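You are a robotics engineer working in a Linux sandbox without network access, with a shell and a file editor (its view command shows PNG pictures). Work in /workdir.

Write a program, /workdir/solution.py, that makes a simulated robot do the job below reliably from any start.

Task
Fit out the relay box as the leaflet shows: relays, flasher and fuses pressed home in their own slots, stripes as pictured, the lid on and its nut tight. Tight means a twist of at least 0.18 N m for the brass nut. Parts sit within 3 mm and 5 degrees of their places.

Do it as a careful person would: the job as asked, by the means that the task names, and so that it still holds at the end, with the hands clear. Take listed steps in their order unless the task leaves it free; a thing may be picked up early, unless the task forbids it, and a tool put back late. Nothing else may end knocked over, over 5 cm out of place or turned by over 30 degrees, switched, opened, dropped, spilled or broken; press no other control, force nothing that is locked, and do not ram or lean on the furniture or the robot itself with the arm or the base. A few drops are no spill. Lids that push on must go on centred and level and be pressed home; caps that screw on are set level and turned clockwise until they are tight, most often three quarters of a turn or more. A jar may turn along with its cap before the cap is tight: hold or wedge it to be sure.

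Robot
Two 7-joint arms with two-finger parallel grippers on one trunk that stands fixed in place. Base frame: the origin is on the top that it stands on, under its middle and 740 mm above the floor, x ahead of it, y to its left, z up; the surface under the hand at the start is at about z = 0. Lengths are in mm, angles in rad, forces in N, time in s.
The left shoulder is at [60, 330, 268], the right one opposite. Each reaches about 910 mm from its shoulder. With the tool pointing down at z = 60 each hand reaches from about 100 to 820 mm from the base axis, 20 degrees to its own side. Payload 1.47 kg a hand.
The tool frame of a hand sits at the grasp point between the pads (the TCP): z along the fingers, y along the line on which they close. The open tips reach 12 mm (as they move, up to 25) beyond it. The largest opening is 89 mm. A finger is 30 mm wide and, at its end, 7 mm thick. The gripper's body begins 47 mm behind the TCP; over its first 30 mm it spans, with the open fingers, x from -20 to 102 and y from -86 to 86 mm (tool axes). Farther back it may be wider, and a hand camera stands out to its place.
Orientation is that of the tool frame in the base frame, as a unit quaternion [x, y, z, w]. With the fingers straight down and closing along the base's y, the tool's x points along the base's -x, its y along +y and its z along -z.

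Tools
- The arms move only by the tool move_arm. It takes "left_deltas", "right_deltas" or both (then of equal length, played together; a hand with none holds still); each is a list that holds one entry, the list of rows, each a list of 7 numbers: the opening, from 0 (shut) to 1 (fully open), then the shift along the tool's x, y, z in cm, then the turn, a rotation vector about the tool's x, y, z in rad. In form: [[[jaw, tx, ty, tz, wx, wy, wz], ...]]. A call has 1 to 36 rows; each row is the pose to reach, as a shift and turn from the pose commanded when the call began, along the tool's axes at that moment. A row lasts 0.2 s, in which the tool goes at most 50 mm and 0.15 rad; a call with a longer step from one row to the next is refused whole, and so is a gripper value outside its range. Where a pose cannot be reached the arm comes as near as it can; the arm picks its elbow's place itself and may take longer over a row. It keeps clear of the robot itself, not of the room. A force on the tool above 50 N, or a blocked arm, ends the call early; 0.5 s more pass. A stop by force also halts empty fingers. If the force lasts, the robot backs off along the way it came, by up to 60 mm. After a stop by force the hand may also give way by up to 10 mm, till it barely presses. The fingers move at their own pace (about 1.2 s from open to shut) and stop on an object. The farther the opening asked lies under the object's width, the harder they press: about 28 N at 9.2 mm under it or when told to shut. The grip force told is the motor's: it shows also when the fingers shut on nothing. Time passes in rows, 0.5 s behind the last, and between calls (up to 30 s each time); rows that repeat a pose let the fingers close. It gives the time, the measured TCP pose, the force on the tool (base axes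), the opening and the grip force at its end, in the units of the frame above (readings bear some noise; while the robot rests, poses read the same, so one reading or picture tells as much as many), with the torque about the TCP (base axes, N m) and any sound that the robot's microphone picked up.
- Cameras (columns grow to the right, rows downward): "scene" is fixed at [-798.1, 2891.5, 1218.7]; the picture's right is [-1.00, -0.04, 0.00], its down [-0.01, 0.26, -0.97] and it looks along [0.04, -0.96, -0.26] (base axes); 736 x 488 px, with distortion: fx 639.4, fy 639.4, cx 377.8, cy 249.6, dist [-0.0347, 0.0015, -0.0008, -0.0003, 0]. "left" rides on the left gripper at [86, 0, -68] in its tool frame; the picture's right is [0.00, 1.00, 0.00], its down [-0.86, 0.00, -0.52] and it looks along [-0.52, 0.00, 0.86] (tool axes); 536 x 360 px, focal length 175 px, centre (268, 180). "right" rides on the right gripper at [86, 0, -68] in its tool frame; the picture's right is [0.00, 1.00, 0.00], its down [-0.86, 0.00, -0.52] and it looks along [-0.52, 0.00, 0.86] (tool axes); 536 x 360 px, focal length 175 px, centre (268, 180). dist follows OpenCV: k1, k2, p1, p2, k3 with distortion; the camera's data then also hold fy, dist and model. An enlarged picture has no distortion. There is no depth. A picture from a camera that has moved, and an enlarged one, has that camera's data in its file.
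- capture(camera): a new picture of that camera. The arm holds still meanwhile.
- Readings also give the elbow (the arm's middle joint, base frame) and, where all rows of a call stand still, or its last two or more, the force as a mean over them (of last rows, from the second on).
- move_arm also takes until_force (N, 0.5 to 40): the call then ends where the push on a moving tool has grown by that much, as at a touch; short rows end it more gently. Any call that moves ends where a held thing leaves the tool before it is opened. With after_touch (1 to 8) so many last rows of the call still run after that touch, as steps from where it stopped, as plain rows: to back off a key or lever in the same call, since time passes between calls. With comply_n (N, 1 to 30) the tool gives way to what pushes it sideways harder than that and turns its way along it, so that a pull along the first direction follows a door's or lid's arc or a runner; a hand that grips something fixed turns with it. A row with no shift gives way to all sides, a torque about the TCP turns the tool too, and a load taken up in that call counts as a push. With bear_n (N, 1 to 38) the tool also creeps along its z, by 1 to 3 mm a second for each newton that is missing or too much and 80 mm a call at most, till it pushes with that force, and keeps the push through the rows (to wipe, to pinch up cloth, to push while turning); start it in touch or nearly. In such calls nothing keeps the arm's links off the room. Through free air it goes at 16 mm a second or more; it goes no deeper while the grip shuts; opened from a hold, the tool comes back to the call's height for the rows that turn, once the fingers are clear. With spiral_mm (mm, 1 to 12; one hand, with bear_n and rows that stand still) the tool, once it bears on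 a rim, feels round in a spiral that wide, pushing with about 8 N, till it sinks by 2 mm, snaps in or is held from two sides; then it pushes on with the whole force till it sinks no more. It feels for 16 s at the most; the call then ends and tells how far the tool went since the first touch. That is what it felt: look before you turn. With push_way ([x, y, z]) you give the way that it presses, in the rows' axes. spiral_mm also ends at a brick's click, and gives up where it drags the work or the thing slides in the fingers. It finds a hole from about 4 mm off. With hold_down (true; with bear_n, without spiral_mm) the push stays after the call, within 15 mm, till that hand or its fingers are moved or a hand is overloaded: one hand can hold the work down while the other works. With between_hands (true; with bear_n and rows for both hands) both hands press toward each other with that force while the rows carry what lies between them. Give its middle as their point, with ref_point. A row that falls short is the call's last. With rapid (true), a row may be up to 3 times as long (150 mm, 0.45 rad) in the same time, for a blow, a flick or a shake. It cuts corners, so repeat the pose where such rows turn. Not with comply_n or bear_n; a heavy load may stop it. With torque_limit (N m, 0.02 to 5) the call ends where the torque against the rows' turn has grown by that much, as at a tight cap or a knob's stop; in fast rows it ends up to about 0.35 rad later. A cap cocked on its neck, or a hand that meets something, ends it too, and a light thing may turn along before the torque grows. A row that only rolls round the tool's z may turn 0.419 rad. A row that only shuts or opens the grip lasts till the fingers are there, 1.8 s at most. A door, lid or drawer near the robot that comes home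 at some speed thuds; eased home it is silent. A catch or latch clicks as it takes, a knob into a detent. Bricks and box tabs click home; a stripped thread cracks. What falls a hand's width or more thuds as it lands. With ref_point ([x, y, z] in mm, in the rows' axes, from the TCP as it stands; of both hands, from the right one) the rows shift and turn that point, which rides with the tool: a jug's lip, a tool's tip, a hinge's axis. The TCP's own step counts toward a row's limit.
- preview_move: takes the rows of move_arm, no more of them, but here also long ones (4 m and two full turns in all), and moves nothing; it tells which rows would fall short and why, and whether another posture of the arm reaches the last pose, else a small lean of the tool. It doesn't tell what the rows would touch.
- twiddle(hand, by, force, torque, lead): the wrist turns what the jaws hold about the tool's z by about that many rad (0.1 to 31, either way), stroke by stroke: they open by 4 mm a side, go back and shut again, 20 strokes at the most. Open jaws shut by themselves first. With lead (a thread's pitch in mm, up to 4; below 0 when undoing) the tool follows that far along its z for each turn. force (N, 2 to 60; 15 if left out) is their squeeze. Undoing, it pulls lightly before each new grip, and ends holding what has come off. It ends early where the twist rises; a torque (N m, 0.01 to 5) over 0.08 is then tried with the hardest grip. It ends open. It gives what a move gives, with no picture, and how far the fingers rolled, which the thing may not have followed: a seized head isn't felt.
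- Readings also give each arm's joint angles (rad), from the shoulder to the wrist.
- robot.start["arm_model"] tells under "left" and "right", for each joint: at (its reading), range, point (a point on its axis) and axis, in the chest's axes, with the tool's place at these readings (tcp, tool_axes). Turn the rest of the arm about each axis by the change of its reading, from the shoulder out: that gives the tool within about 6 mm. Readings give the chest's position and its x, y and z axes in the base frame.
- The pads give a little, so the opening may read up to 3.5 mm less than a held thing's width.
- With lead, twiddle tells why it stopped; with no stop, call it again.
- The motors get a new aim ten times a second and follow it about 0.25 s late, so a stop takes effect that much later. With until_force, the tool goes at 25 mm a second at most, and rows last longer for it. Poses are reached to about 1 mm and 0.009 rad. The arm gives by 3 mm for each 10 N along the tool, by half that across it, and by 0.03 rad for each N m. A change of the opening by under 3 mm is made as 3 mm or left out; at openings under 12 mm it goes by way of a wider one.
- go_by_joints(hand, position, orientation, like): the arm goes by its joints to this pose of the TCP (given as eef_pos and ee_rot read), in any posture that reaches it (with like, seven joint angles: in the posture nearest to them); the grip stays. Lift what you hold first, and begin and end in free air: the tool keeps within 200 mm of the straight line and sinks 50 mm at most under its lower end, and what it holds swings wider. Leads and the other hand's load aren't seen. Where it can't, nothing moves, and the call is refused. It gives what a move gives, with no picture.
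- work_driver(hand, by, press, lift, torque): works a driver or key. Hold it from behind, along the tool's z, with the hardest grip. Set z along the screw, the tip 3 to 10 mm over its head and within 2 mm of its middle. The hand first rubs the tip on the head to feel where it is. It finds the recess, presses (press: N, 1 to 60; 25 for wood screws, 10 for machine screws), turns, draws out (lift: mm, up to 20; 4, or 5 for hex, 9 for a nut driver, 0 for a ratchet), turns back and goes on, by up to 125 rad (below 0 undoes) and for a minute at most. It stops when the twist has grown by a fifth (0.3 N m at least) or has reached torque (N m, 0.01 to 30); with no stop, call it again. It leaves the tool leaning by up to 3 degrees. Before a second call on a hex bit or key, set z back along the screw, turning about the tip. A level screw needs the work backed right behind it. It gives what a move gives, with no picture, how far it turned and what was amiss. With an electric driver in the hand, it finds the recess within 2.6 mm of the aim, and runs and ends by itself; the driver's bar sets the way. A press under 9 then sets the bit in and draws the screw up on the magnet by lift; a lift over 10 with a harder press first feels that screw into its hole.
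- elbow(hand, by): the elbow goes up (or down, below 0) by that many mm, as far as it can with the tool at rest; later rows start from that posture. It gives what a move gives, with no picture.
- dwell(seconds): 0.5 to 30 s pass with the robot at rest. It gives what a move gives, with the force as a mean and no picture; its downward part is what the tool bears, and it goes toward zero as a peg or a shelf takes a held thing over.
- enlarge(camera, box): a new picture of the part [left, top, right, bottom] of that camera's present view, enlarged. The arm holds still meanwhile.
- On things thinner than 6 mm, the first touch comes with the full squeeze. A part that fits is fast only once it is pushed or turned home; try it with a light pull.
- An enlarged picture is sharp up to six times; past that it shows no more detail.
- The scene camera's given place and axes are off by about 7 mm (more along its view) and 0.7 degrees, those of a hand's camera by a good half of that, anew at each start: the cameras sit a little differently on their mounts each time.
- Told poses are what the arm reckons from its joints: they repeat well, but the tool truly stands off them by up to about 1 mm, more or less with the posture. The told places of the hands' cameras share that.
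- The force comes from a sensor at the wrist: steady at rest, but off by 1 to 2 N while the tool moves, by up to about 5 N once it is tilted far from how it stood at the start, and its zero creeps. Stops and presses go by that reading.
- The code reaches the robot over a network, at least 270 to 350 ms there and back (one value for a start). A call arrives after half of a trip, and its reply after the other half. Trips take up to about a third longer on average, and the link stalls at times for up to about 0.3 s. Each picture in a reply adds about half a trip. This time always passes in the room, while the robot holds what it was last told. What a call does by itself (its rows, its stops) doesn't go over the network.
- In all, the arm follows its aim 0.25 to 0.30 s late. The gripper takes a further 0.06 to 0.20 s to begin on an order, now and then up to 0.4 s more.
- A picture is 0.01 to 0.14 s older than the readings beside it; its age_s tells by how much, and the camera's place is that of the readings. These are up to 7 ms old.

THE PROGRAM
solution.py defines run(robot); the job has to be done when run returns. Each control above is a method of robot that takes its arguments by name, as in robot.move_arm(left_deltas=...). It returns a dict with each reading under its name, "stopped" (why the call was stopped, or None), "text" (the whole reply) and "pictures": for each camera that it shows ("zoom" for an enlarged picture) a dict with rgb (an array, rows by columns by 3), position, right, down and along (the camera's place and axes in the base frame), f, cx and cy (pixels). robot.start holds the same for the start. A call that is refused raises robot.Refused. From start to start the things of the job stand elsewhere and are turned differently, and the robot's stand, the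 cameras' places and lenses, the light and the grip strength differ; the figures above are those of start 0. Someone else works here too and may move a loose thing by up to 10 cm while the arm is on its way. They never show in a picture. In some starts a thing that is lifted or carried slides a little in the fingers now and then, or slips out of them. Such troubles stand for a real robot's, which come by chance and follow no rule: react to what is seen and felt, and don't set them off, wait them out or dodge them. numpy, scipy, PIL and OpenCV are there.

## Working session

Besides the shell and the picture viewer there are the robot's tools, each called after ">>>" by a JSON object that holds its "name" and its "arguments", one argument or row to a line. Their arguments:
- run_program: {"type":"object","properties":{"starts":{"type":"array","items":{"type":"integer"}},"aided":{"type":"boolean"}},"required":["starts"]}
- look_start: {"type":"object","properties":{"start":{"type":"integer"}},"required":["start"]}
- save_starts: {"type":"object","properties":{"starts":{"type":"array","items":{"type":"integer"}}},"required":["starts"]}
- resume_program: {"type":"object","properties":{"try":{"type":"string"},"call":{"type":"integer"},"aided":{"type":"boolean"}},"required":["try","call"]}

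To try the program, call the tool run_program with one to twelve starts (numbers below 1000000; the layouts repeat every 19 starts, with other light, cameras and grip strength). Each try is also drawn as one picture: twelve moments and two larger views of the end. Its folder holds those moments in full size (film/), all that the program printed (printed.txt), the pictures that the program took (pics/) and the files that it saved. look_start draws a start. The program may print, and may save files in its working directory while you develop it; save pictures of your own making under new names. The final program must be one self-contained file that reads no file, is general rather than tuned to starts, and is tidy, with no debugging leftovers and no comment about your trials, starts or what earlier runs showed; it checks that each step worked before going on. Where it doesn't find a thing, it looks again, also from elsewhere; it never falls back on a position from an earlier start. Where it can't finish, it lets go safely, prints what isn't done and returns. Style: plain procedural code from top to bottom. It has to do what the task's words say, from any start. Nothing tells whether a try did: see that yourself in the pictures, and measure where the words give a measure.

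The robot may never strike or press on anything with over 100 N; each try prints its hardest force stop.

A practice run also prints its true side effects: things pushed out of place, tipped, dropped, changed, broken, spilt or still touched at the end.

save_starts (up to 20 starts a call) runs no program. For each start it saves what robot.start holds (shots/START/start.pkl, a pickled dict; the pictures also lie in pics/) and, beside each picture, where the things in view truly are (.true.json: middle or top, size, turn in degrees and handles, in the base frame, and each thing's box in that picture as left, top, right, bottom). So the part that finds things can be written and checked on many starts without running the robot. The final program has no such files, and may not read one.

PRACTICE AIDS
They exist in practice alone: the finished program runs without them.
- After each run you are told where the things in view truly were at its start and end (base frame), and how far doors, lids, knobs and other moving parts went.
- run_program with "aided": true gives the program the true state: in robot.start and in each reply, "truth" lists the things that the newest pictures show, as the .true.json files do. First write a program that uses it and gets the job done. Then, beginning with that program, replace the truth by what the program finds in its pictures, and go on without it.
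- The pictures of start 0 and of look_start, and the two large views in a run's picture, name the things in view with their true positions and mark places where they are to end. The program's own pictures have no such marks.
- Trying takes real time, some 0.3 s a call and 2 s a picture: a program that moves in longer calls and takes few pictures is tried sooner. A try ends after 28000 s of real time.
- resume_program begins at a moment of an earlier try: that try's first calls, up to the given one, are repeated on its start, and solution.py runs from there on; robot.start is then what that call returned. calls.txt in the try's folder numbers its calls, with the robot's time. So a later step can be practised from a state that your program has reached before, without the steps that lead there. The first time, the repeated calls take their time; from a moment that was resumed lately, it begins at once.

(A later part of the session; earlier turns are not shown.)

```bash
cd /workdir; wc -l dev/p*.py solution.py
```

```text
    81 dev/p1_head.py
   256 dev/p2_models.py
   224 dev/p3_fit.py
   235 dev/p4_find.py
   283 dev/p5_move.py
   170 dev/p6_look.py
   189 dev/p7_plan.py
   403 dev/p8_work.py
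  1920 solution.py
  3761 total
```

```bash
cd /workdir; cat dev/p7_plan.py
```

```text
# ---------------------------------------------------------------- choosing grips
# A grip is the tool's pose in the part's frame.  Choices are weighed by costs.

GAPS = (1.5, 2.5, 4.5)


def tightness(room):
    return 5 * np.exp(-np.maximum(room, -5) / 1.2)


def hold_at(shape, yaw, bite, opening):
    return shift(z=shape["height"] - bite + tip_depth(opening)) @ down((0, 0, 0), yaw)


def holds(shape):
    """The grips in which a part can be fitted: cost, grip and width."""
    for bite in shape["bites"]:
        for yaw in shape["holds"]:
            across = 2 * shape["half"][(yaw // 90 + 1) % 2]
            yield 0.2 * (shape["bites"][0] - bite), hold_at(shape, yaw, bite, across), across


def taking(hold, across):
    """The room that a hand needs to take a part from the other in this hold."""
    return placed(hold, gripper(across + 15) + gripper(across)[:4])


def seatings(hand, shape, grip, across, seat):
    """The turns of its seat into which a part so held can go, each after its cost."""
    seats = [seat @ turn("z", twin) for twin in shape["twins"]]
    tools = [S["box"] @ T @ grip for T in seats]
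    room = clearance(gripper(across + 5), tools, obstacles())
    return sorted(((0.3 * tightness(gap) + effort(hand, tool), T)
                   for gap, tool, T in zip(room, tools, seats)), key=lambda way: way[0])


def laid(shape, grip, rest):
    """The part at rest on z = 0, or tipped a little if that spares the tool a steep lean."""
    tool = rest @ grip
    tip = np.radians(np.clip(lean(tool) - 42, 0, 27))
    T = pose(spin(unit(np.cross(tool[:3, 2], (0, 0, -1))) * tip)) @ rest
    return shift(z=-corners(placed(T, shape["blocks"]))[:, 2].min()) @ T


def cramping(points):
    """A cost for the arm's refusal to take its tool close to the pedestals or the mast."""
    inside = np.maximum(112 - off_pedestals(points), 80 - norm(points[..., :2], axis=-1))
    return inside.clip(0) / 2


def pick_costs(part, grips, blocks):
    """Fingers may come nearer to what the part lies on than to what stands beside it.

    Grips that have failed before are tried again only late.
    """
    tools = part["T"] @ grips
    points, raised = tools[:, :3, 3], shift(z=2.3) @ tools
    costs = (tightness(clearance(blocks, raised, firm_things()))
             + 0.6 * tightness(clearance(blocks, raised, loose_things(but=part)))
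             + tightness(clearance(blocks, grips, part["shape"]["blocks"]))
             + (lean(tools[0]) / 40) ** 2 + cramping(points))
    for missed in S["missed"]:
        alike = (norm(points - missed[:3, 3], axis=1) < 10) & (
            np.abs(tools[:, :3, 1] @ missed[:3, 1]) > 0.9)
        costs += alike * np.where(tools[:, :3, 2] @ missed[:3, 2] > 0.98, 2.5, 0.5)
    return costs


def onward_costs(shape, grips, across):
    """The costs of passing a part so held to the other hand, and of setting it down.

    If it cannot be laid in a better way, it can still be taken to a better place.
    """
    fingers = gripper(across)[:-4]
    passing = np.min([1 + cost + tightness(clearance(fingers, grips, taking(hold, wide)))
                      for cost, hold, wide in holds(shape) if hold[1, 0] < 0.01], axis=0)
    laying = np.full(len(grips), 7.0)
    for rest in shape["layings"]:
        tools = laid(shape, grips[0], rest) @ grips
        if lean(tools[0]) < 53:
            room = clearance(fingers, shift(z=2.3) @ tools, [TABLE])
            laying = np.minimum(laying, 2.5 + tightness(room) + (lean(tools[0]) / 80) ** 2)
    return passing, laying


def other_grips(part):
    """The best grip for each pinch and slant: cost, grip, width, gap and what follows it."""
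    for pinch in part["shape"]["pinches"]:
        for slant in range(0, 360, 15):
            D, across = pinch["T"] @ turn("y", slant), pinch["width"]
            if lean(part["T"] @ D) > 48:
                continue
            x, _, z = (pinch["spots"] @ turn("y", slant)[:3, :3]).T
            places = grid(span(24, 2), z.min() + pinch["cover"] + np.arange(0, 9, 0.75))
            spare = np.minimum(15 - np.abs(x - places[:, :1]), places[:, 1:] - z).max(1)
            spare -= pinch["cover"] - 1e-6
            grips = np.array([D @ shift(u, 0, depth - tip_depth(across)) for u, depth in places])
            pads = gripper(across + 3)[:2]
            keep = ((spare >= 0) & (clearance(pads, part["T"] @ grips, fixtures()[:2]) > -0.5)
                    & (clearance(pads, grips, part["shape"]["blocks"]) > 0.9))
            if not keep.any():
                continue
            grips, spare = grips[keep], spare[keep]
            picking = np.array([pick_costs(part, grips, gripper(across + 2 * gap)[:-4])
                                for gap in GAPS])
            keep = picking.min(0) < 11
            if not keep.any():
                continue
            grips, spare, picking = grips[keep], spare[keep], picking[:, keep]
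            onward = np.array(onward_costs(part["shape"], grips, across))
            costs = picking.min(0) + onward.min(0) + 0.6 * np.exp(-spare / 2) + pinch["cost"]
            k = costs.argmin()
            for flip in (0, 180):
                yield (costs[k] - picking[:, k].min(), grips[k] @ turn("z", flip), across,
                       GAPS[picking[:, k].argmin()], ("pass", "lay")[onward[:, k].argmin()])


def weighed(part, seat, grips):
    """Plans to pick the part up in these grips, with either hand, the best first."""
    plans = []
    for cost, grip, across, gap, then in grips:
        tool = part["T"] @ grip
        cost += pick_costs(part, grip[None], gripper(across + 2 * gap))[0]
        for rank, hand in enumerate(hands_for(tool[:3, 3])):
            total = cost + 1.2 * rank + effort(hand, tool)
            if then == "fit":
                total += seatings(hand, part["shape"], grip, across, seat)[0][0]
            plans.append({"cost": total, "hand": hand, "grip": grip, "width": across, "gap": gap,
                          "then": then})
    return sorted(plans, key=lambda plan: plan["cost"])


def pick_plans(part, seat):
    """Plans to pick a part up; those in which it can be fitted at once come first, if good."""
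    direct = weighed(part, seat, [(cost, grip, across, gap, "fit")
                                  for cost, grip, across in holds(part["shape"]) for gap in GAPS
                                  if lean(part["T"] @ grip) < 58])
    yield from (plan for plan in direct[:8] if plan["cost"] < 2.5)
    yield from sorted(direct + weighed(part, seat, other_grips(part)),
                      key=lambda plan: plan["cost"])[:60]


def easiest(part, seat):
    """The part itself or, if it is hemmed in, a neighbour that is better moved away first."""
    def cost(part):
        return next(pick_plans(part, seat), {"cost": 99})["cost"]

    if cost(part) < 6.5:
        return part
    near = [each for each in S["loose"] if norm(place_of(each) - place_of(part)) < 55]
    return min(near, key=lambda each: cost(each) + 2.5 * (each is not part))


def nudges(part):
    """Ways to push a part into the open with shut fingers: cost, first pose, and the shift."""
    centre, fingers = place_of(part), gripper(0)
    body, around = blocks_of([part]), obstacles(but=part)
    for way, distance in grid(range(0, 360, 15), (25, 50)):
        ahead = turn("z", way)[:3, 0]
        steps = np.array([shift(*ahead * step) for step in np.arange(0, distance + 5, 5)])
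        if clearance(body, shift(z=1.5) @ steps[1:], around).min() < -1:
            continue
        end = centre + ahead * distance
        gain = (min(20, clearance(body, steps[-1:], around[2:])[0]) / 8
                + (min(200, off_pedestals(end)) + min(130, norm(end[:2]))) / 15)
        for tilt, yaw in grid((-25, 0, 25), range(0, 360, 90)):
            tool = turn("z", way) @ turn("y", tilt) @ down((0, 0, 0), yaw)
            height = floor_under(centre) + 3.2 - corners(placed(tool, fingers))[:, 2].min()
            tools = [shift(*ahead * step) @ shift(*centre[:2], height) @ tool
                     for step in np.arange(-130, 0, 1.5)]
            first = tools[np.argmax(clearance(fingers, tools, body) < 3.5) - 1]
            room = clearance(fingers, shift(z=2.3) @ steps @ first, around).min()
            if room > 1:
                yield (tightness(room) + abs(tilt) / 50 + cramping(first[:3, 3]) - gain, first,
                       steps[-1])


def meetings(giver, grip, hold):
    """Poses for a part to change hands in, with each tool leaning in from its own side."""
    half = np.arccos(np.clip(grip[:3, 2] @ hold[:3, 2], -1, 1)) / 2
    across = np.sin(half) * side_of(giver)
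    R = Rotation.align_vectors([(0, -across, -np.cos(half)), (0, across, -np.cos(half)), (0, 0, 1)],
                               [grip[:3, 2], hold[:3, 2], grip[:3, 0]], [1, 1, 0.01])[0]
    x, y = max(S["box"][0, 3] - 110, 215), S["box"][1, 3]
    for cost, place in ((0, (x, y, 150)), (0.6, (x + 50, y, 210))):
        for yaw in span(40, 20):
            yield cost + abs(yaw) / 100, shift(*place) @ turn("z", yaw) @ pose(R.as_matrix())
```

```bash
cd /workdir; cat dev/p1_head.py dev/p2_models.py
```

```text
"""Fits out the relay box: relays, flasher, fuses, lid and nut, in the leaflet's order.

Lengths are in mm.  Poses are 4 x 4 matrices in the base frame.  Each hand camera is first
calibrated on the box's deck; parts are then measured by fitting their edges in the pictures.
"""
import cv2
import numpy as np
from numpy.linalg import inv, norm
from scipy.optimize import least_squares
from scipy.spatial.transform import Rotation

HANDS = ("left", "right")
S = {}


class Trouble(Exception):
    """A step did not work out."""


# ---------------------------------------------------------------- poses

def pose(R=np.eye(3), p=(0, 0, 0)):
    T = np.eye(4)
    T[:3, :3], T[:3, 3] = R, p
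    return T


def shift(x=0.0, y=0.0, z=0.0):
    return pose(p=(x, y, z))


def spin(w):
    return cv2.Rodrigues(np.array(w, float))[0]


def turn(axis, degrees):
    return pose(spin(np.eye(3)["xyz".index(axis)] * np.radians(degrees)))


def rotvec(T):
    return Rotation.from_matrix(T[:3, :3]).as_rotvec()


def small(v):
    """The pose of a shift and a rotation vector."""
    return pose(spin(v[3:6]), v[:3])


def apply(T, points):
    return np.asarray(points, float) @ T[:3, :3].T + T[:3, 3]


def unit(v):
    return v / np.maximum(norm(v, axis=-1, keepdims=True), 1e-9)


def wrapped(degrees):
    return (degrees + 180) % 360 - 180


def grid(*axes):
    return np.array(np.meshgrid(*axes, indexing="ij"), float).reshape(len(axes), -1).T


def span(reach, step):
    return np.arange(-(reach // step), reach // step + 1) * step


def heading(T):
    return np.degrees(np.arctan2(T[1, 0], T[0, 0]))


def lean(T):
    """How far a tool leans from pointing straight down (degrees)."""
    return np.degrees(np.arccos(np.clip(-T[2, 2], -1, 1)))


def down(p, yaw=0.0, pitch=0.0):
    """Tool pointing down at p; at yaw 0 its camera is on the robot's side."""
    return shift(*p) @ turn("z", yaw) @ turn("y", 180 + pitch)


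# ---------------------------------------------------------------- shapes
# An edge sample is a row: point, direction, the normals of its two faces, the way to its
# brighter side (if known), its weight, whether it lies on a smoothly curved face, and the
# radius to which it is rounded.  A block is a pair of a pose and half sizes.

def edge(a, b, n1, n2, brighter=(0, 0, 0), weight=1.0, smooth=0, radius=0.0):
    a, b = np.array(a, float), np.array(b, float)
    length = norm(b - a)
    count = int(np.clip(round(length / 2.5), 1, 16))
    used = max(0.3, 1 - (1.6 + radius) / length)
    centre = (a + b) / 2 - radius * np.add(n1, n2)
    return [[*(centre + (b - a) * used * ((k + 0.5) / count - 0.5)), *unit(b - a),
             *n1, *n2, *brighter, weight, smooth, radius] for k in range(count)]


def sides(outline):
    """Ends and outward normal of each side of an anticlockwise outline."""
    corners = np.c_[outline, np.zeros(len(outline))]
    return [(a, b, unit(np.cross(b - a, (0, 0, 1))))
            for a, b in zip(corners, np.roll(corners, -1, 0))]


def cuboid(length, width, height, radius):
    up, rows, walls = np.array([0.0, 0, 1]), [], sides(oblong(0, 0, length, width))
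    for (a, b, n), (_, _, before) in zip(walls, walls[-1:] + walls):
        rows += edge(a, b, n, -up, radius=radius)
        rows += edge(a + height * up, b + height * up, n, up, radius=radius)
        rows += edge(a, a + height * up, n, before, radius=radius)
    return rows


def lathe(profile, count=30):
    """A round body from its profile: radius and height, from the bottom outward and up."""
    corners = np.insert(np.array(profile, float), 1, 0, axis=1)
    normals = unit(np.cross((0, 1, 0), np.diff(corners, axis=0)))
    step, rows = turn("z", 360 / count), []
    for corner, below, above in zip(corners[1:], normals, normals[1:]):
        rows += edge(corner - (0, 0.5, 0), corner + (0, 0.5, 0), below, above,
                     weight=corner[0] / 13)
    for a, b, n in zip(corners, corners[1:], normals):
        if b[2] - a[2] > 2.5:
            beside = [apply(turn("z", side * 180 / count), n) for side in (-1, 1)]
            rows += edge(a, b, *beside, smooth=1)
    return [row for k in range(count) for row in moved(np.linalg.matrix_power(step, k), rows)]


def mark(outline, z, shade, weight=1.0, face=1):
    """A flat mark; shade is 1 if it is brighter than its ground, -1 if darker, 0 if either."""
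    up = np.array([0.0, 0, 1])
    return [row for a, b, n in sides(outline)
            for row in edge(a + z * up, b + z * up, face * up, face * up, -shade * n, weight)]


def oblong(x, y, length, width):
    return np.array([(-1, -1), (1, -1), (1, 1), (-1, 1)]) * (length / 2, width / 2) + (x, y)


def circle(radius, count=32):
    angles = np.arange(count) * 2 * np.pi / count
    return radius * np.c_[np.cos(angles), np.sin(angles)]


def moved(T, rows):
    rows = np.array(rows, float)
    rows[:, :15] = (rows[:, :15].reshape(-1, 3) @ T[:3, :3].T).reshape(-1, 15)
    rows[:, :3] += T[:3, 3]
    return list(rows)


def block(x, y, z):
    """A block from its ranges along the three axes."""
    ranges = np.sort(np.array([x, y, z], float), axis=1)
    return shift(*ranges.mean(1)), (ranges[:, 1] - ranges[:, 0]) / 2


def placed(T, blocks):
    return [(T @ B, half) for B, half in blocks]


# The box's frame: origin on the deck at the stud, x toward the relays.
DECK_HEIGHT, STUD_LENGTH, BOARD_HEIGHT = 58.0, 68.0, 12.0
RELAY_SEATS = [shift(29, 46 * (1.5 - k)) for k in range(4)]
FUSE_SEATS = [shift(-22, 29 * (2.5 - k)) for k in range(6)]
LID_SEAT, NUT_SEAT = shift(z=43), shift(z=53)
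RELAY_PINS = [(8.5, 0, 1), (0, 8.5, 0), (0, -8.5, 0), (-8.5, 0, 0)]
FLASHER_PINS = [(8, 0, 1), (-3, 8, 0), (-3, -8, 0)]


def deck_shape():
    marks = []
    for seat in FUSE_SEATS:
        x, y = seat[:2, 3]
        marks += [(oblong(x, y, 27.1, 3.9), -1), (oblong(x - 25, y, 11.2, 24.2), 1)]
    for seat, pins in zip(RELAY_SEATS, [RELAY_PINS] * 3 + [FLASHER_PINS]):
        x, y = seat[:2, 3]
        marks.append((oblong(x + 19, y, 4.2, 22.2), 1) if pins is RELAY_PINS
                     else (oblong(x + 19, y, 4.2, 12), -1))
        marks += [(oblong(x + dx, y + dy, *((3.9, 9.1) if across else (9.1, 3.9))), -1)
                  for dx, dy, across in pins]
    rows = mark(oblong(0, 0, 108, 188), 0, 1, 0.5)
    drawing = np.zeros((4 * 106, 4 * 182), "f4")
    for corners, shade in marks:
        rows += mark(corners, 0, shade, 1 if shade > 0 else 0.6)
        corners = (corners[:, ::-1] + (91, 53)) * 4
        cv2.fillConvexPoly(drawing, corners.round().astype(int), 0.4 if shade > 0 else -1)
    return {"edges": np.array(rows), "solid": [block((-3, 3), (-3, 3), (0, STUD_LENGTH))],
            "drawing": drawing}


def blade(width, length):
    """A flat blade that hangs from the origin, in the x-z plane."""
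    w = width / 2
    outline = [(-w, 0), (-w, 1.8 - length), (1.5 - w, -length), (w - 1.5, -length),
               (w, 1.8 - length), (w, 0)]
    rows = [row for a, b, n in sides(outline)[:-1]
            for row in edge(a, b, (0, 0, 1), (0, 0, -1))]
    return moved(turn("x", 90), rows)


def round_solid(radius, low, high):
    B, half = block((-0.92 * radius, 0.92 * radius), (-0.38 * radius, 0.38 * radius), (low, high))
    return [(turn("z", angle) @ B, half) for angle in (0, 45, 90, 135)]


def pinch(T, width, cover, along_x=0.0, along_z=0.0, cost=0.0):
    """A way to grip: across the y of T, with the pads reaching cover mm all round a spot."""
    spots = grid(np.linspace(-along_x, along_x, 5), [0], np.linspace(-along_z, along_z, 9))
    return {"T": T, "width": width, "cover": cover, "spots": spots, "cost": cost}


def round_pinches(z, width, cover, along_z):
    return [pinch(shift(z=z) @ turn("z", angle), width, cover, 0, along_z)
            for angle in range(0, 180, 30)]


# A part's frame has its origin in the middle of the face that it is seated on, and the box's
# axes once it is home.  Its rests are the ways in which it can lie, each with the turn about
# the vertical after which it looks the same; its twins are the turns that leave it unchanged.
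# To be fitted it is held from above, as deep as one of its "bites", at one of its "holds".
# Where it has to be set down for a better grip, it is left in one of its "layings".
UPRIGHT, INVERTED, LYING = np.eye(4), turn("x", 180), turn("x", 90)


def fuse_shape():
    rows = cuboid(29.2, 8.7, 21.6, 0.8)
    for x in (-8.1, 8.1):
        rows += moved(shift(x), blade(8.2, 12.7))
    body = block((-14.6, 14.6), (-4.45, 4.45), (0, 21.6))
    return {"edges": np.array(rows), "half": (14.6, 4.45), "height": 21.6, "pins": 12.7,
            "solid": [body], "blocks": [body, block((-12.2, 12.2), (-0.5, 0.5), (-12.7, 0))],
            "rests": [(UPRIGHT, 180), (INVERTED, 180), (turn("y", 90), 360)]
            + [(turn("x", tilt), 360) for tilt in (55, 90, 125)]
            + [(turn("y", roll) @ LYING, 360) for roll in (-30, 30)],
            "twins": (0, 180), "holds": (0, 180), "bites": (11, 8.5), "round": False,
            "pinches": [pinch(shift(z=10.8), 8.7, 4, 10, 6.5),
                        pinch(shift(z=10.8) @ turn("z", 90), 29.2, 3.3, 0.8, 7.3),
                        pinch(shift(z=4.45) @ LYING, 34.3, 2.8),
                        pinch(shift(z=-6.5) @ turn("z", 90), 24.4, 2.8, 0, 1.5, cost=2)],
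            "layings": [LYING, turn("x", -90)]}


def plug_shape(rows, half, height, pins, solid, step):
    for x, y, across in pins:
        rows += moved(shift(x, y) @ turn("z", 90 * across), blade(6.3, 11.3))
    centre = shift(z=height / 2)
    pinches = (round_pinches(height / 2, 2 * half, 5, 11) if step < 90 else
               [pinch(centre @ turn("z", angle), 2 * half, 5, 8, 8) for angle in (0, 90)])
    lying = [LYING @ turn("z", roll) for roll in range(0, 360, step)]
    return {"edges": np.array(rows), "half": (half, half), "height": height, "pins": 11.0,
            "solid": solid, "blocks": solid + [block((-11.7, 9), (-9, 9), (-11, 0))],
            "rests": [(rest, 360) for rest in (UPRIGHT, INVERTED, *lying)],
            "twins": (0,), "holds": range(0, 360, step), "bites": (12, 9.5), "round": step < 90,
            "pinches": pinches, "layings": lying}


def relay_shape():
    rows = cuboid(27.8, 27.8, 26.1, 1.3) + mark(oblong(10, 0, 4.3, 22.2), 26.1, 1, 2)
    return plug_shape(rows, 14, 26, RELAY_PINS, [block((-14, 14), (-14, 14), (0, 26))], 90)


def flasher_shape():
    rows = lathe([(0, 0), (14.85, 0), (14.7, 29.8), (13, 32), (0, 32)])
    rows += mark(oblong(8, 0, 4, 12), 32, -1, 3)
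    return plug_shape(rows, 14.8, 32, FLASHER_PINS, round_solid(14.8, 0, 32), 45)


def nut_shape():
    rows = lathe([(0, 0), (7.2, 0), (7.2, 5), (13.3, 5), (13.3, 14.2), (12.9, 15), (0, 15)])
    rows += mark(circle(3.9, 16), 15, 0) + mark(circle(3.9, 16), 0, 0, face=-1)
    solid = round_solid(13.3, 5, 15) + round_solid(7.2, 0, 5)
    return {"edges": np.array(rows), "half": (13.3, 13.3), "height": 15.0, "pins": 0.0,
            "solid": solid, "blocks": solid,
            "rests": [(UPRIGHT, 1), (INVERTED, 1)]
            + [(turn("x", tilt), 360) for tilt in (30, 60, 90, 120, 150)],
            "twins": range(0, 360, 30), "holds": range(0, 360, 30), "bites": (12.5, 10, 7.5),
            "pinches": round_pinches(10, 26.6, 3, 2) + round_pinches(2, 14.4, 1.5, 0.5)
            + [pinch(shift(z=7.5) @ LYING, 15, 4, 3, 3, cost=2)],
            "round": True, "layings": [UPRIGHT]}


def lid_shape():
    """The lid is told by its handle; the clear cover hangs 52 mm below that."""
    rows = moved(shift(z=-4), cuboid(40, 79.4, 14, 2.5)) + mark(circle(3.9, 16), 10, 0, 2)
    handle = block((-20, 20), (-40, 40), (0, 10))
    return {"edges": np.array(rows), "half": (20, 40), "height": 10.0, "pins": 52.0,
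            "solid": [handle], "blocks": [handle, block((-59, 59), (-99, 99), (-52, 0))],
            "rests": [(UPRIGHT, 180)] + [(turn(axis, tilt), 360) for axis in "xy"
                                         for tilt in (25, 45)],
            "twins": (0, 180), "holds": (90, 270), "bites": (8.5, 6), "round": False,
            "pinches": [], "layings": [UPRIGHT]}


def leaflet_shape():
    """The leaflet's leaning face, from the middle of its foot."""
    face = turn("y", -70)
    return {"edges": np.array(moved(face, mark(oblong(141, 0, 282, 420), 0, 0))), "solid": [],
            "blocks": placed(face, [block((0, 282), (-210, 210), (-60, 0))])}


DECK, FUSE, RELAY, FLASHER = deck_shape(), fuse_shape(), relay_shape(), flasher_shape()
NUT, LID, LEAFLET = nut_shape(), lid_shape(), leaflet_shape()

# What the box stands on and is made of, in its own frame.
BOARD = block((-170, 100), (-370, 370), (-58, -46))
RACKS = [block((-135, -85), (130, 350), (-46, -28)), block((-10, 40), (132, 350), (-46, -28))]
HOUSING = [block((-67, 67), (-115, 115), (-46, -32)), block((-59, 59), (-99, 99), (-32, -6)),
           block((-8, 8), (-115, 115), (-32, -14)), block((-54, 54), (-94, 94), (-6, 0))]
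CLUTTER = [block((-250, 250), (side * 412, side * 900), (-58, 2)) for side in (-1, 1)]
TABLE = block((-2000, 2000), (-2000, 2000), (-100, 0))
UNSEEN = block((-2000, 2000), (-2000, 2000), (0, 70))
PEDESTALS = [*placed(shift(60, 330), round_solid(65, 0, 270)),
             *placed(shift(60, -330), round_solid(65, 0, 270)),
             *round_solid(45, 0, 50), block((-90, 15), (-15, 15), (0, 900))]

# Each kind of part: its shape and its paint, as hue, hue tolerance, least and most
# saturation, and least and most brightness (the deck's is 1).
KINDS = {"black relay": (RELAY, (0, 999, -1, 0.6, -1, 0.42)),
         "purple relay": (RELAY, (321, 20, 0.2, 2, 0.3, 2)),
         "flasher": (FLASHER, (0, 999, -1, 0.13, 0.9, 2)),
         "green fuse": (FUSE, (130, 12, 0.33, 2, 0.45, 2)),
         "orange fuse": (FUSE, (21, 8, 0.3, 2, 0.6, 2)),
         "yellow fuse": (FUSE, (54, 9, 0.25, 2, 0.6, 2)),
         "blue fuse": (FUSE, (222, 14, 0.42, 2, 0.62, 2)),
         "red fuse": (FUSE, (-2, 11, 0.3, 2, 0.55, 2)),
         "lid": (LID, (0, 999, -1, 0.1, 0.25, 0.62)),
         "nut": (NUT, (41, 6.5, 0.55, 2, 0.25, 2))}
# How brass looks where it mirrors the light.
GLARE = (0, 999, -1, 0.47, 1.33, 9)

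# The leaflet's steps, with the seats counted from its left.
PLUGS = [*zip(["black relay", "black relay", "purple relay", "flasher"], RELAY_SEATS),
         *zip(["green fuse", "orange fuse", "yellow fuse", "blue fuse", "yellow fuse", "red fuse"],
              FUSE_SEATS)]

NUT_TORQUE = 0.27
```

```bash
cd /workdir; cat dev/p8_work.py
```

```text
# ---------------------------------------------------------------- handling parts

def lower(hand, distance, **options):
    return move(hand, shift(z=-distance) @ S["aim"][hand], **options)


def creep(hand, T, last, touch):
    """Goes gently toward T, very slowly over the last mm; tells whether it touched something."""
    near = shift(*last * unit((S["aim"][hand] - T)[:3, 3])) @ T
    return not play(hand, line(S["aim"][hand], near, step=3.3) + line(near, T, step=1.7),
                    until_force=touch)


def reach_in(hand, T):
    """Tells whether the open fingers got to T, or very nearly."""
    touched = creep(hand, T, 10, 6)
    short = norm((tcp(hand) - T)[:3, 3])
    if touched:
        advance(hand, -0.7)
    return short < 2.5


def grip_part(hand, across):
    return -4.5 < set_jaws(hand, 0) - across < 3


def let_go(hand, gap):
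    held, S["held"][hand] = S["held"][hand], None
    set_jaws(hand, min(FULL_OPENING, held["width"] + 2 * gap))


def held_pose(hand):
    return tcp(hand) @ inv(S["held"][hand]["grip"])


def deck_in(view, hand):
    """The box as one view has it past what the hand holds, or None if it doesn't show well."""
    view = dict(view, hide=screens() + placed(held_pose(hand), S["held"][hand]["shape"]["solid"]))
    box, eye = S["boxes"][view["hand"]], camera(view)
    ray = (box - eye)[:3, 3]
    steps = span(2 + norm(ray) / 45, 1)
    offset = (slid([view], DECK, box, grid(steps, steps, [0]), 1)[1] - box)[:3, 3]
    box = about(eye[:3, 3], pose(spin(np.cross(ray, offset) / (ray @ ray)))) @ box
    box, score = refine([view], DECK, box, (1.5, 1.5, 1.5, 0.25, 0.25, 0.25), eye, 50)
    return box if score > 0.5 else None


def measure_grip(hand):
    """Looks with both cameras how the part sits in the fingers, where it may have slid or swung.

    The two views are tied together by the deck.  Gives the box, as this hand sees it, and the
    hand's view of the part.
    """
    held, tool, T = S["held"][hand], tcp(hand), held_pose(hand)
    shape, centre = held["shape"], middle(held["shape"], T)
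    spot = apply(S["box"], np.clip(apply(inv(S["box"]), centre), (-25, -70, 0), (25, 70, 0)))
    box = deck_in(look(hand, spot, 70), hand)
    box = S["boxes"][hand] if box is None else box
    views = [look(hand, centre, 22 + max(shape["half"]))]
    aside = look(other(hand), (centre + S["box"][:3, 3]) / 2, 110)
    seen = deck_in(aside, hand)
    if seen is not None:
        views.append(dict(aside, told=box @ inv(seen) @ aside["told"]))
    least = sum(outline(view, shape, T)[4].sum() for view in views)
    axes = pose(tool[:3, :3], centre)
    offsets = grid(span(10, 1), [0], span(12, 1)) @ tool[:3, :3].T
    swung = [slid(views, shape, about(centre, pose(spin(tool[:3, 1] * angle))) @ T, offsets)
             for angle in np.radians(span(40, 5))]
    fits = [refine(views, shape, guess, (3, 0.7, 3, 1, 5, 1), axes, least)
            for guess in best(swung, 3)]
    T, score = refine(views, shape, T, (2, 0.5, 1.5, 0.5, 1, 0.5), axes, least)
    T, score = max([(T, score + 0.07)] + fits, key=lambda fit: fit[1])
    if score * min(1, 0.6 + paint_share(views, held["kind"], T)) < 0.4:
        raise Trouble("the %s does not sit properly in the fingers" % held["kind"])
    held["grip"] = inv(T) @ tool
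    return box, views[0]


def pick_up(part, seat):
    """Picks a measured part up in the best way that is open; gives that plan, if there is one."""
    for plan in pick_plans(part, seat):
        hand, opening = plan["hand"], plan["width"] + 2 * plan["gap"]
        tool = part["T"] @ plan["grip"]
        out = shift(z=20) @ tool @ shift(z=-30)
        park(other(hand))
        path = plan["cost"] < 16 and route(hand, tool @ shift(z=-55), opening, then=[
            tool, shift(z=20) @ tool, out, shift(z=max(0, 145 - out[2, 3])) @ out])
        if path:
            break
    else:
        return None
    follow(hand, path, opening)
    shape, spread = part["shape"], (2, 2, 0.2, 0.2, 0.2, 2)
    view = look(hand, place_of(part), 25 + max(shape["half"]))
    T, score = refine([view], shape, part["T"], spread)
    if score < 0.35 or norm(middle(shape, T) - place_of(part)) > 4:
        S["missed"].append(tool)
        raise Trouble("the %s is not where it was" % part["kind"])
    part["T"] = refine(part["views"] + [view, view], shape, T, spread)[0]
    if not (reach_in(hand, part["T"] @ plan["grip"]) and grip_part(hand, plan["width"])):
        S["missed"].append(tool)
        set_jaws(hand, opening)
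        raise Trouble("the fingers missed the %s" % part["kind"])
    forget(part)
    S["held"][hand] = dict(part, grip=inv(part["T"]) @ tcp(hand), width=plan["width"])
    if not (lower(hand, -20, step=7) and advance(hand, -30)):
        leave(part, held_pose(hand))
        let_go(hand, plan["gap"])
        raise Trouble("the %s is caught on something" % part["kind"])
    return plan


def nudge(part):
    """Pushes a part to where it may be easier to pick up; tells whether there was a way to."""
    ways = [(cost + effort(hand, first, push @ first) + 1.2 * rank, hand, first, push)
            for cost, first, push in nudges(part)
            for rank, hand in enumerate(hands_for(place_of(part)))]
    for _, hand, first, push in sorted(ways, key=lambda way: way[0])[:40]:
        park(other(hand))
        path = route(hand, first @ shift(z=-55), 0,
                     then=[first, push @ first, push @ first @ shift(z=-55)])
        if path:
            follow(hand, path, 0)
            if reach_in(hand, first):
                creep(hand, push @ first, 1, 8)
                forget(part)
                leave(part, shift(*(tcp(hand) - first)[:2, 3]) @ part["T"])
            S["missed"].clear()
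            advance(hand, -55, step=15)
            return True
    return False


def set_down(hand):
    """Leaves the held part on a free spot of the board, away from where it has lain before."""
    held = S["held"][hand]
    shape, grip = held["shape"], held["grip"]
    blocks, around = hand_blocks(hand), obstacles()[2:] + PEDESTALS
    spots = apply(S["box"], grid(np.arange(-140, 71, 30), span(330, 30),
                                 [BOARD_HEIGHT - DECK_HEIGHT]))
    spots = spots[off_pedestals(spots) > 220]
    as_held = pose((down((0, 0, 0)) @ inv(grip))[:3, :3])
    S["used"].append(held["T"][:3, 3])
    ways = []
    for rest in [*shape["layings"], as_held]:
        T = laid(shape, grip, rest)
        floor = clearance(gripper(held["width"])[:-4], [T @ grip], [TABLE])[0]
        if lean(T @ grip) < 58 and floor > -2.5 or rest is as_held:
            tools = [shift(*spot) @ turn("z", yaw) @ T @ grip
                     for spot in spots for yaw in range(0, 360, 60)]
            rooms = clearance(blocks, tools, around).clip(max=30)
            ways += [(5 * (rest is as_held) + lean(tool) / 60 - room / 10 + effort(hand, tool)
                      + (norm((S["used"] - tool[:3, 3])[:, :2], axis=1) < 60).sum()
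                      + norm((tool - tcp(hand))[:2, 3]) / 400, tool)
                     for tool, room in zip(tools, rooms) if room > 8]
    for _, tool in sorted(ways, key=lambda way: way[0])[:90:3]:
        path = route(hand, shift(z=45) @ tool, then=[tool])
        if path:
            follow(hand, path)
            creep(hand, shift(z=-9) @ tool, 14, 4)
            if (tcp(hand) - tool)[2, 3] < 14:
                lower(hand, -0.7)
                leave(held, held_pose(hand))
                let_go(hand, 4)
                advance(hand, -50)
                return
            lower(hand, -30)
    park(hand)
    raise Trouble("there is no room to set the %s down" % held["kind"])


def hand_over(giver, seat):
    """Passes the held part to the other hand, which takes it so that it can be fitted."""
    taker, held = other(giver), S["held"][giver]
    shape, fingers, ways = held["shape"], gripper(held["width"]), []
    for cost, hold, across in holds(shape):
        cost += tightness(clearance(fingers, [held["grip"]], taking(hold, across))[0])
        cost += seatings(taker, shape, hold, across, seat)[0][0]
        ways += [(cost + more + effort(giver, T @ held["grip"]) + effort(taker, T @ hold),
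                  T, hold, across) for more, T in meetings(giver, held["grip"], hold)]
    for cost, T, hold, across in sorted(ways, key=lambda way: way[0])[:12]:
        if cost < 9 and travel(giver, [T @ held["grip"]]):
            first, T = measure_grip(giver)[1], held_pose(giver)
            room = clearance(fingers, [held["grip"]], taking(hold, across))[0]
            path = room > -0.5 and route(taker, T @ hold @ shift(z=-85), across + 15)
            if path and not shortfall(taker, path + line(path[-1], T @ hold @ shift(z=-25))):
                follow(taker, path, across + 15)
                break
    else:
        raise Trouble("the hands cannot pass the %s" % held["kind"])
    advance(taker, 50)
    second = look(taker, middle(shape, T), 22 + max(shape["half"]))
    T = refine([first, second, second], shape, T, (1.5, 1.5, 1.5, 1, 1, 1))[0]
    if not (reach_in(taker, T @ hold) and grip_part(taker, across)):
        set_jaws(taker, across + 15)
        advance(taker, -85)
        raise Trouble("the %s hand missed the %s" % (taker, held["kind"]))
    S["held"][taker] = dict(held, grip=inv(T) @ tcp(taker), width=across)
    let_go(giver, 8)
    advance(giver, -85)
    park(giver)
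    return taker


def fetch(kind, seat):
    """Gets a part of this kind into a hand, held ready for its seat; gives that hand."""
    for _ in range(7):
        for hand in HANDS:
            park(hand)
        part = find(kind)
        chosen = easiest(part, seat)
        misses = sum(norm(tool[:3, 3] - place_of(chosen)) < 45 for tool in S["missed"])
        if misses > 1 and nudge(chosen):
            continue
        plan = pick_up(chosen, seat)
        if not plan:
            if not nudge(chosen):
                forget(chosen)
                raise Trouble("there is no way to get at the %s" % chosen["kind"])
        elif chosen is part and plan["then"] == "fit":
            return plan["hand"]
        elif chosen is part and plan["then"] == "pass":
            return hand_over(plan["hand"], seat)
        else:
            set_down(plan["hand"])
    raise Trouble("the %s cannot be taken the right way up" % kind)


# ---------------------------------------------------------------- fitting parts

def approach(hand, seat, height):
    """Takes the held part to a height over its seat; gives the turn of the seat that it chose."""
    held = S["held"][hand]
    park(other(hand))
    for _ in range(2):
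        for _, turned in seatings(hand, held["shape"], held["grip"], held["width"], seat)[:4]:
            tool = S["boxes"][hand] @ turned @ held["grip"]
            path = route(hand, shift(z=height) @ tool, then=[tool])
            if path:
                follow(hand, path)
                return turned
        park(hand)
    raise Trouble("the %s hand cannot reach the seat" % hand)


def hover(hand, seat, height):
    """Lines the held part up at a height over its seat, by sight; gives the seat's pose."""
    held = S["held"][hand]
    seat = approach(hand, seat, height + held["shape"]["pins"] + 14)
    for _ in range(5):
        T = measure_grip(hand)[0] @ seat
        goal = shift(z=height) @ T @ held["grip"]
        if lean(goal) > 30 or clearance(gripper(held["width"]), [T @ held["grip"]], obstacles()) < 0:
            raise Trouble("the %s is held too badly to be fitted" % held["kind"])
        if norm((goal - tcp(hand))[:3, 3]) < 1.5:
            break
        over = line(S["aim"][hand], shift(z=max(0, (tcp(hand) - goal)[2, 3])) @ goal, step=5)
        if not play(hand, over + line(over[-1], goal, step=5), until_force=8):
            raise Trouble("the %s met something over its seat" % held["kind"])
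    return T


def press(hand, limit):
    """Pushes straight down, giving way sideways, until a snap or until the force is at the limit.

    Gives the tool's pose under that push, and eases off.
    """
    tare, snaps = force(hand), S["snaps"]
    lower(hand, 35, step=2.2, until_force=5)
    aim = S["aim"][hand]
    for _ in range(20):
        load = force(hand) - tare
        if load[2] > limit - 1.5 or S["snaps"] > snaps:
            break
        aim = shift(*np.clip(0.25 * load[:2], -1.5, 1.5),
                    -np.clip((limit - load[2]) / 3, 0.8, 4)) @ aim
        if not play(hand, [aim]):
            break
        S["aim"][hand] = aim
    pressed = tcp(hand)
    play(hand, [pressed])
    return pressed


def insert(hand, seat, entry, push):
    """Puts the held part into or onto its seat, which it first meets entry mm above home."""
    held = S["held"][hand]
    for _ in range(3):
        T = hover(hand, seat, entry + 7)
        move(hand, shift(z=entry + 3) @ T @ held["grip"])
        for feeling in (False, True):
            if feeling:
                play(hand, [S["aim"][hand]] * 3, bear_n=min(push, 12), spiral_mm=3)
            snaps = S["snaps"]
            if (inv(T) @ press(hand, min(push, 12)) @ inv(held["grip"]))[2, 3] < entry - 2.8:
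                if push > 12 and S["snaps"] == snaps:
                    press(hand, push)
                let_go(hand, 2.5)
                S["fitted"].append(dict(held, T=S["box"] @ seat, hand=hand))
                return T
        lower(hand, -15)
    raise Trouble("the %s does not go in" % held["kind"])


def feel_top(hand, shape, T, push, spots=((0, 0),)):
    """Presses on a part's top with shut fingers; gives how high it stands above the pose T."""
    yaw = min(shape["holds"], key=lambda yaw: abs(wrapped(
        heading(T @ down((0, 0, 0), yaw)) - heading(tcp(hand)))))
    heights = []
    for spot in spots:
        tool = T @ shift(*spot) @ hold_at(shape, yaw, 0, 0)
        lower(hand, (tcp(hand) - tool)[2, 3] - 24)
        move(hand, shift(z=24) @ tool)
        set_jaws(hand, 0)
        lower(hand, 10)
        heights.append((press(hand, push) - tool)[2, 3])
    lower(hand, -30)
    return max(heights)


def fit_plug(kind, seat):
    hand = fetch(kind, seat)
    shape, snaps = KINDS[kind][0], S["snaps"]
    T = insert(hand, seat, shape["pins"], 32)
    for push in (44, 47, 48.5):
        height = feel_top(hand, shape, T, 14 if S["snaps"] > snaps else push)
        if -3 < height < (2.7 if S["snaps"] > snaps else 2):
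            return
        snaps = S["snaps"]
    leave(S["fitted"].pop(), T)
    raise Trouble("the %s is not home" % kind)


def fit_lid(kind, seat):
    hand = fetch(kind, seat)
    T = insert(hand, seat, STUD_LENGTH - seat[2, 3], 25)
    for push in (30, 44, 48):
        if -3 < feel_top(hand, LID, T, push, ((0, 25), (0, -25))) < 2:
            return
    leave(S["fitted"].pop(), T)
    raise Trouble("the lid is not home")


def fit_nut(kind, seat):
    hand = fetch(kind, seat)
    T = insert(hand, seat, STUD_LENGTH - seat[2, 3], 8)
    for _ in range(8):
        set_jaws(hand, 36)
        move(hand, shift(*T[:3, 3]) @ hold_at(NUT, heading(tcp(hand)) + 180, 8.5, 27), step=10)
        reply = call("twiddle", hand=hand, by=20, force=20, torque=NUT_TORQUE, lead=1)
        S["aim"][hand], S["opening"][hand] = tcp(hand), width(hand)
        if "torque asked for" in (reply["stopped"] or ""):
            if feel_top(hand, NUT, T, 6) < 2:
                return
            break
    leave(S["fitted"].pop(), T)
    raise Trouble("the nut is not tight")


def recover():
    """Draws both hands back and empties them."""
    for hand in sorted(HANDS, key=lambda hand: bool(S["held"][hand])):
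        if S["held"][hand]:
            lower(hand, -35, step=10)
            set_down(hand)
        elif tcp(hand)[2, 3] < 200:
            advance(hand, -50)


def persist(step, kind, seat):
    """Carries a step out, starting it afresh when something goes wrong."""
    S.update(missed=[], used=[], searches=0)
    for attempt in range(10):
        try:
            if attempt:
                recover()
            return step(kind, seat)
        except Trouble as trouble:
            print("%s: %s" % (kind, trouble))
    raise Trouble("the %s could not be fitted" % kind)


def run(robot):
    steps = [(fit_plug, kind, seat) for kind, seat in PLUGS]
    steps += [(fit_lid, "lid", LID_SEAT), (fit_nut, "nut", NUT_SEAT)]
    try:
        begin(robot)
        while steps:
            persist(*steps[0])
            steps.pop(0)
    except Trouble as trouble:
        print("Stopped, as %s. Not done: %s." % (trouble, ", ".join(step[1] for step in steps)))
    try:
        if S["boxes"]:
            recover()
            for hand in HANDS:
                park(hand)
    except Trouble as trouble:
        print("The hands are not clear, as %s." % trouble)
    if not steps:
        print("The relay box is fitted out.")
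```

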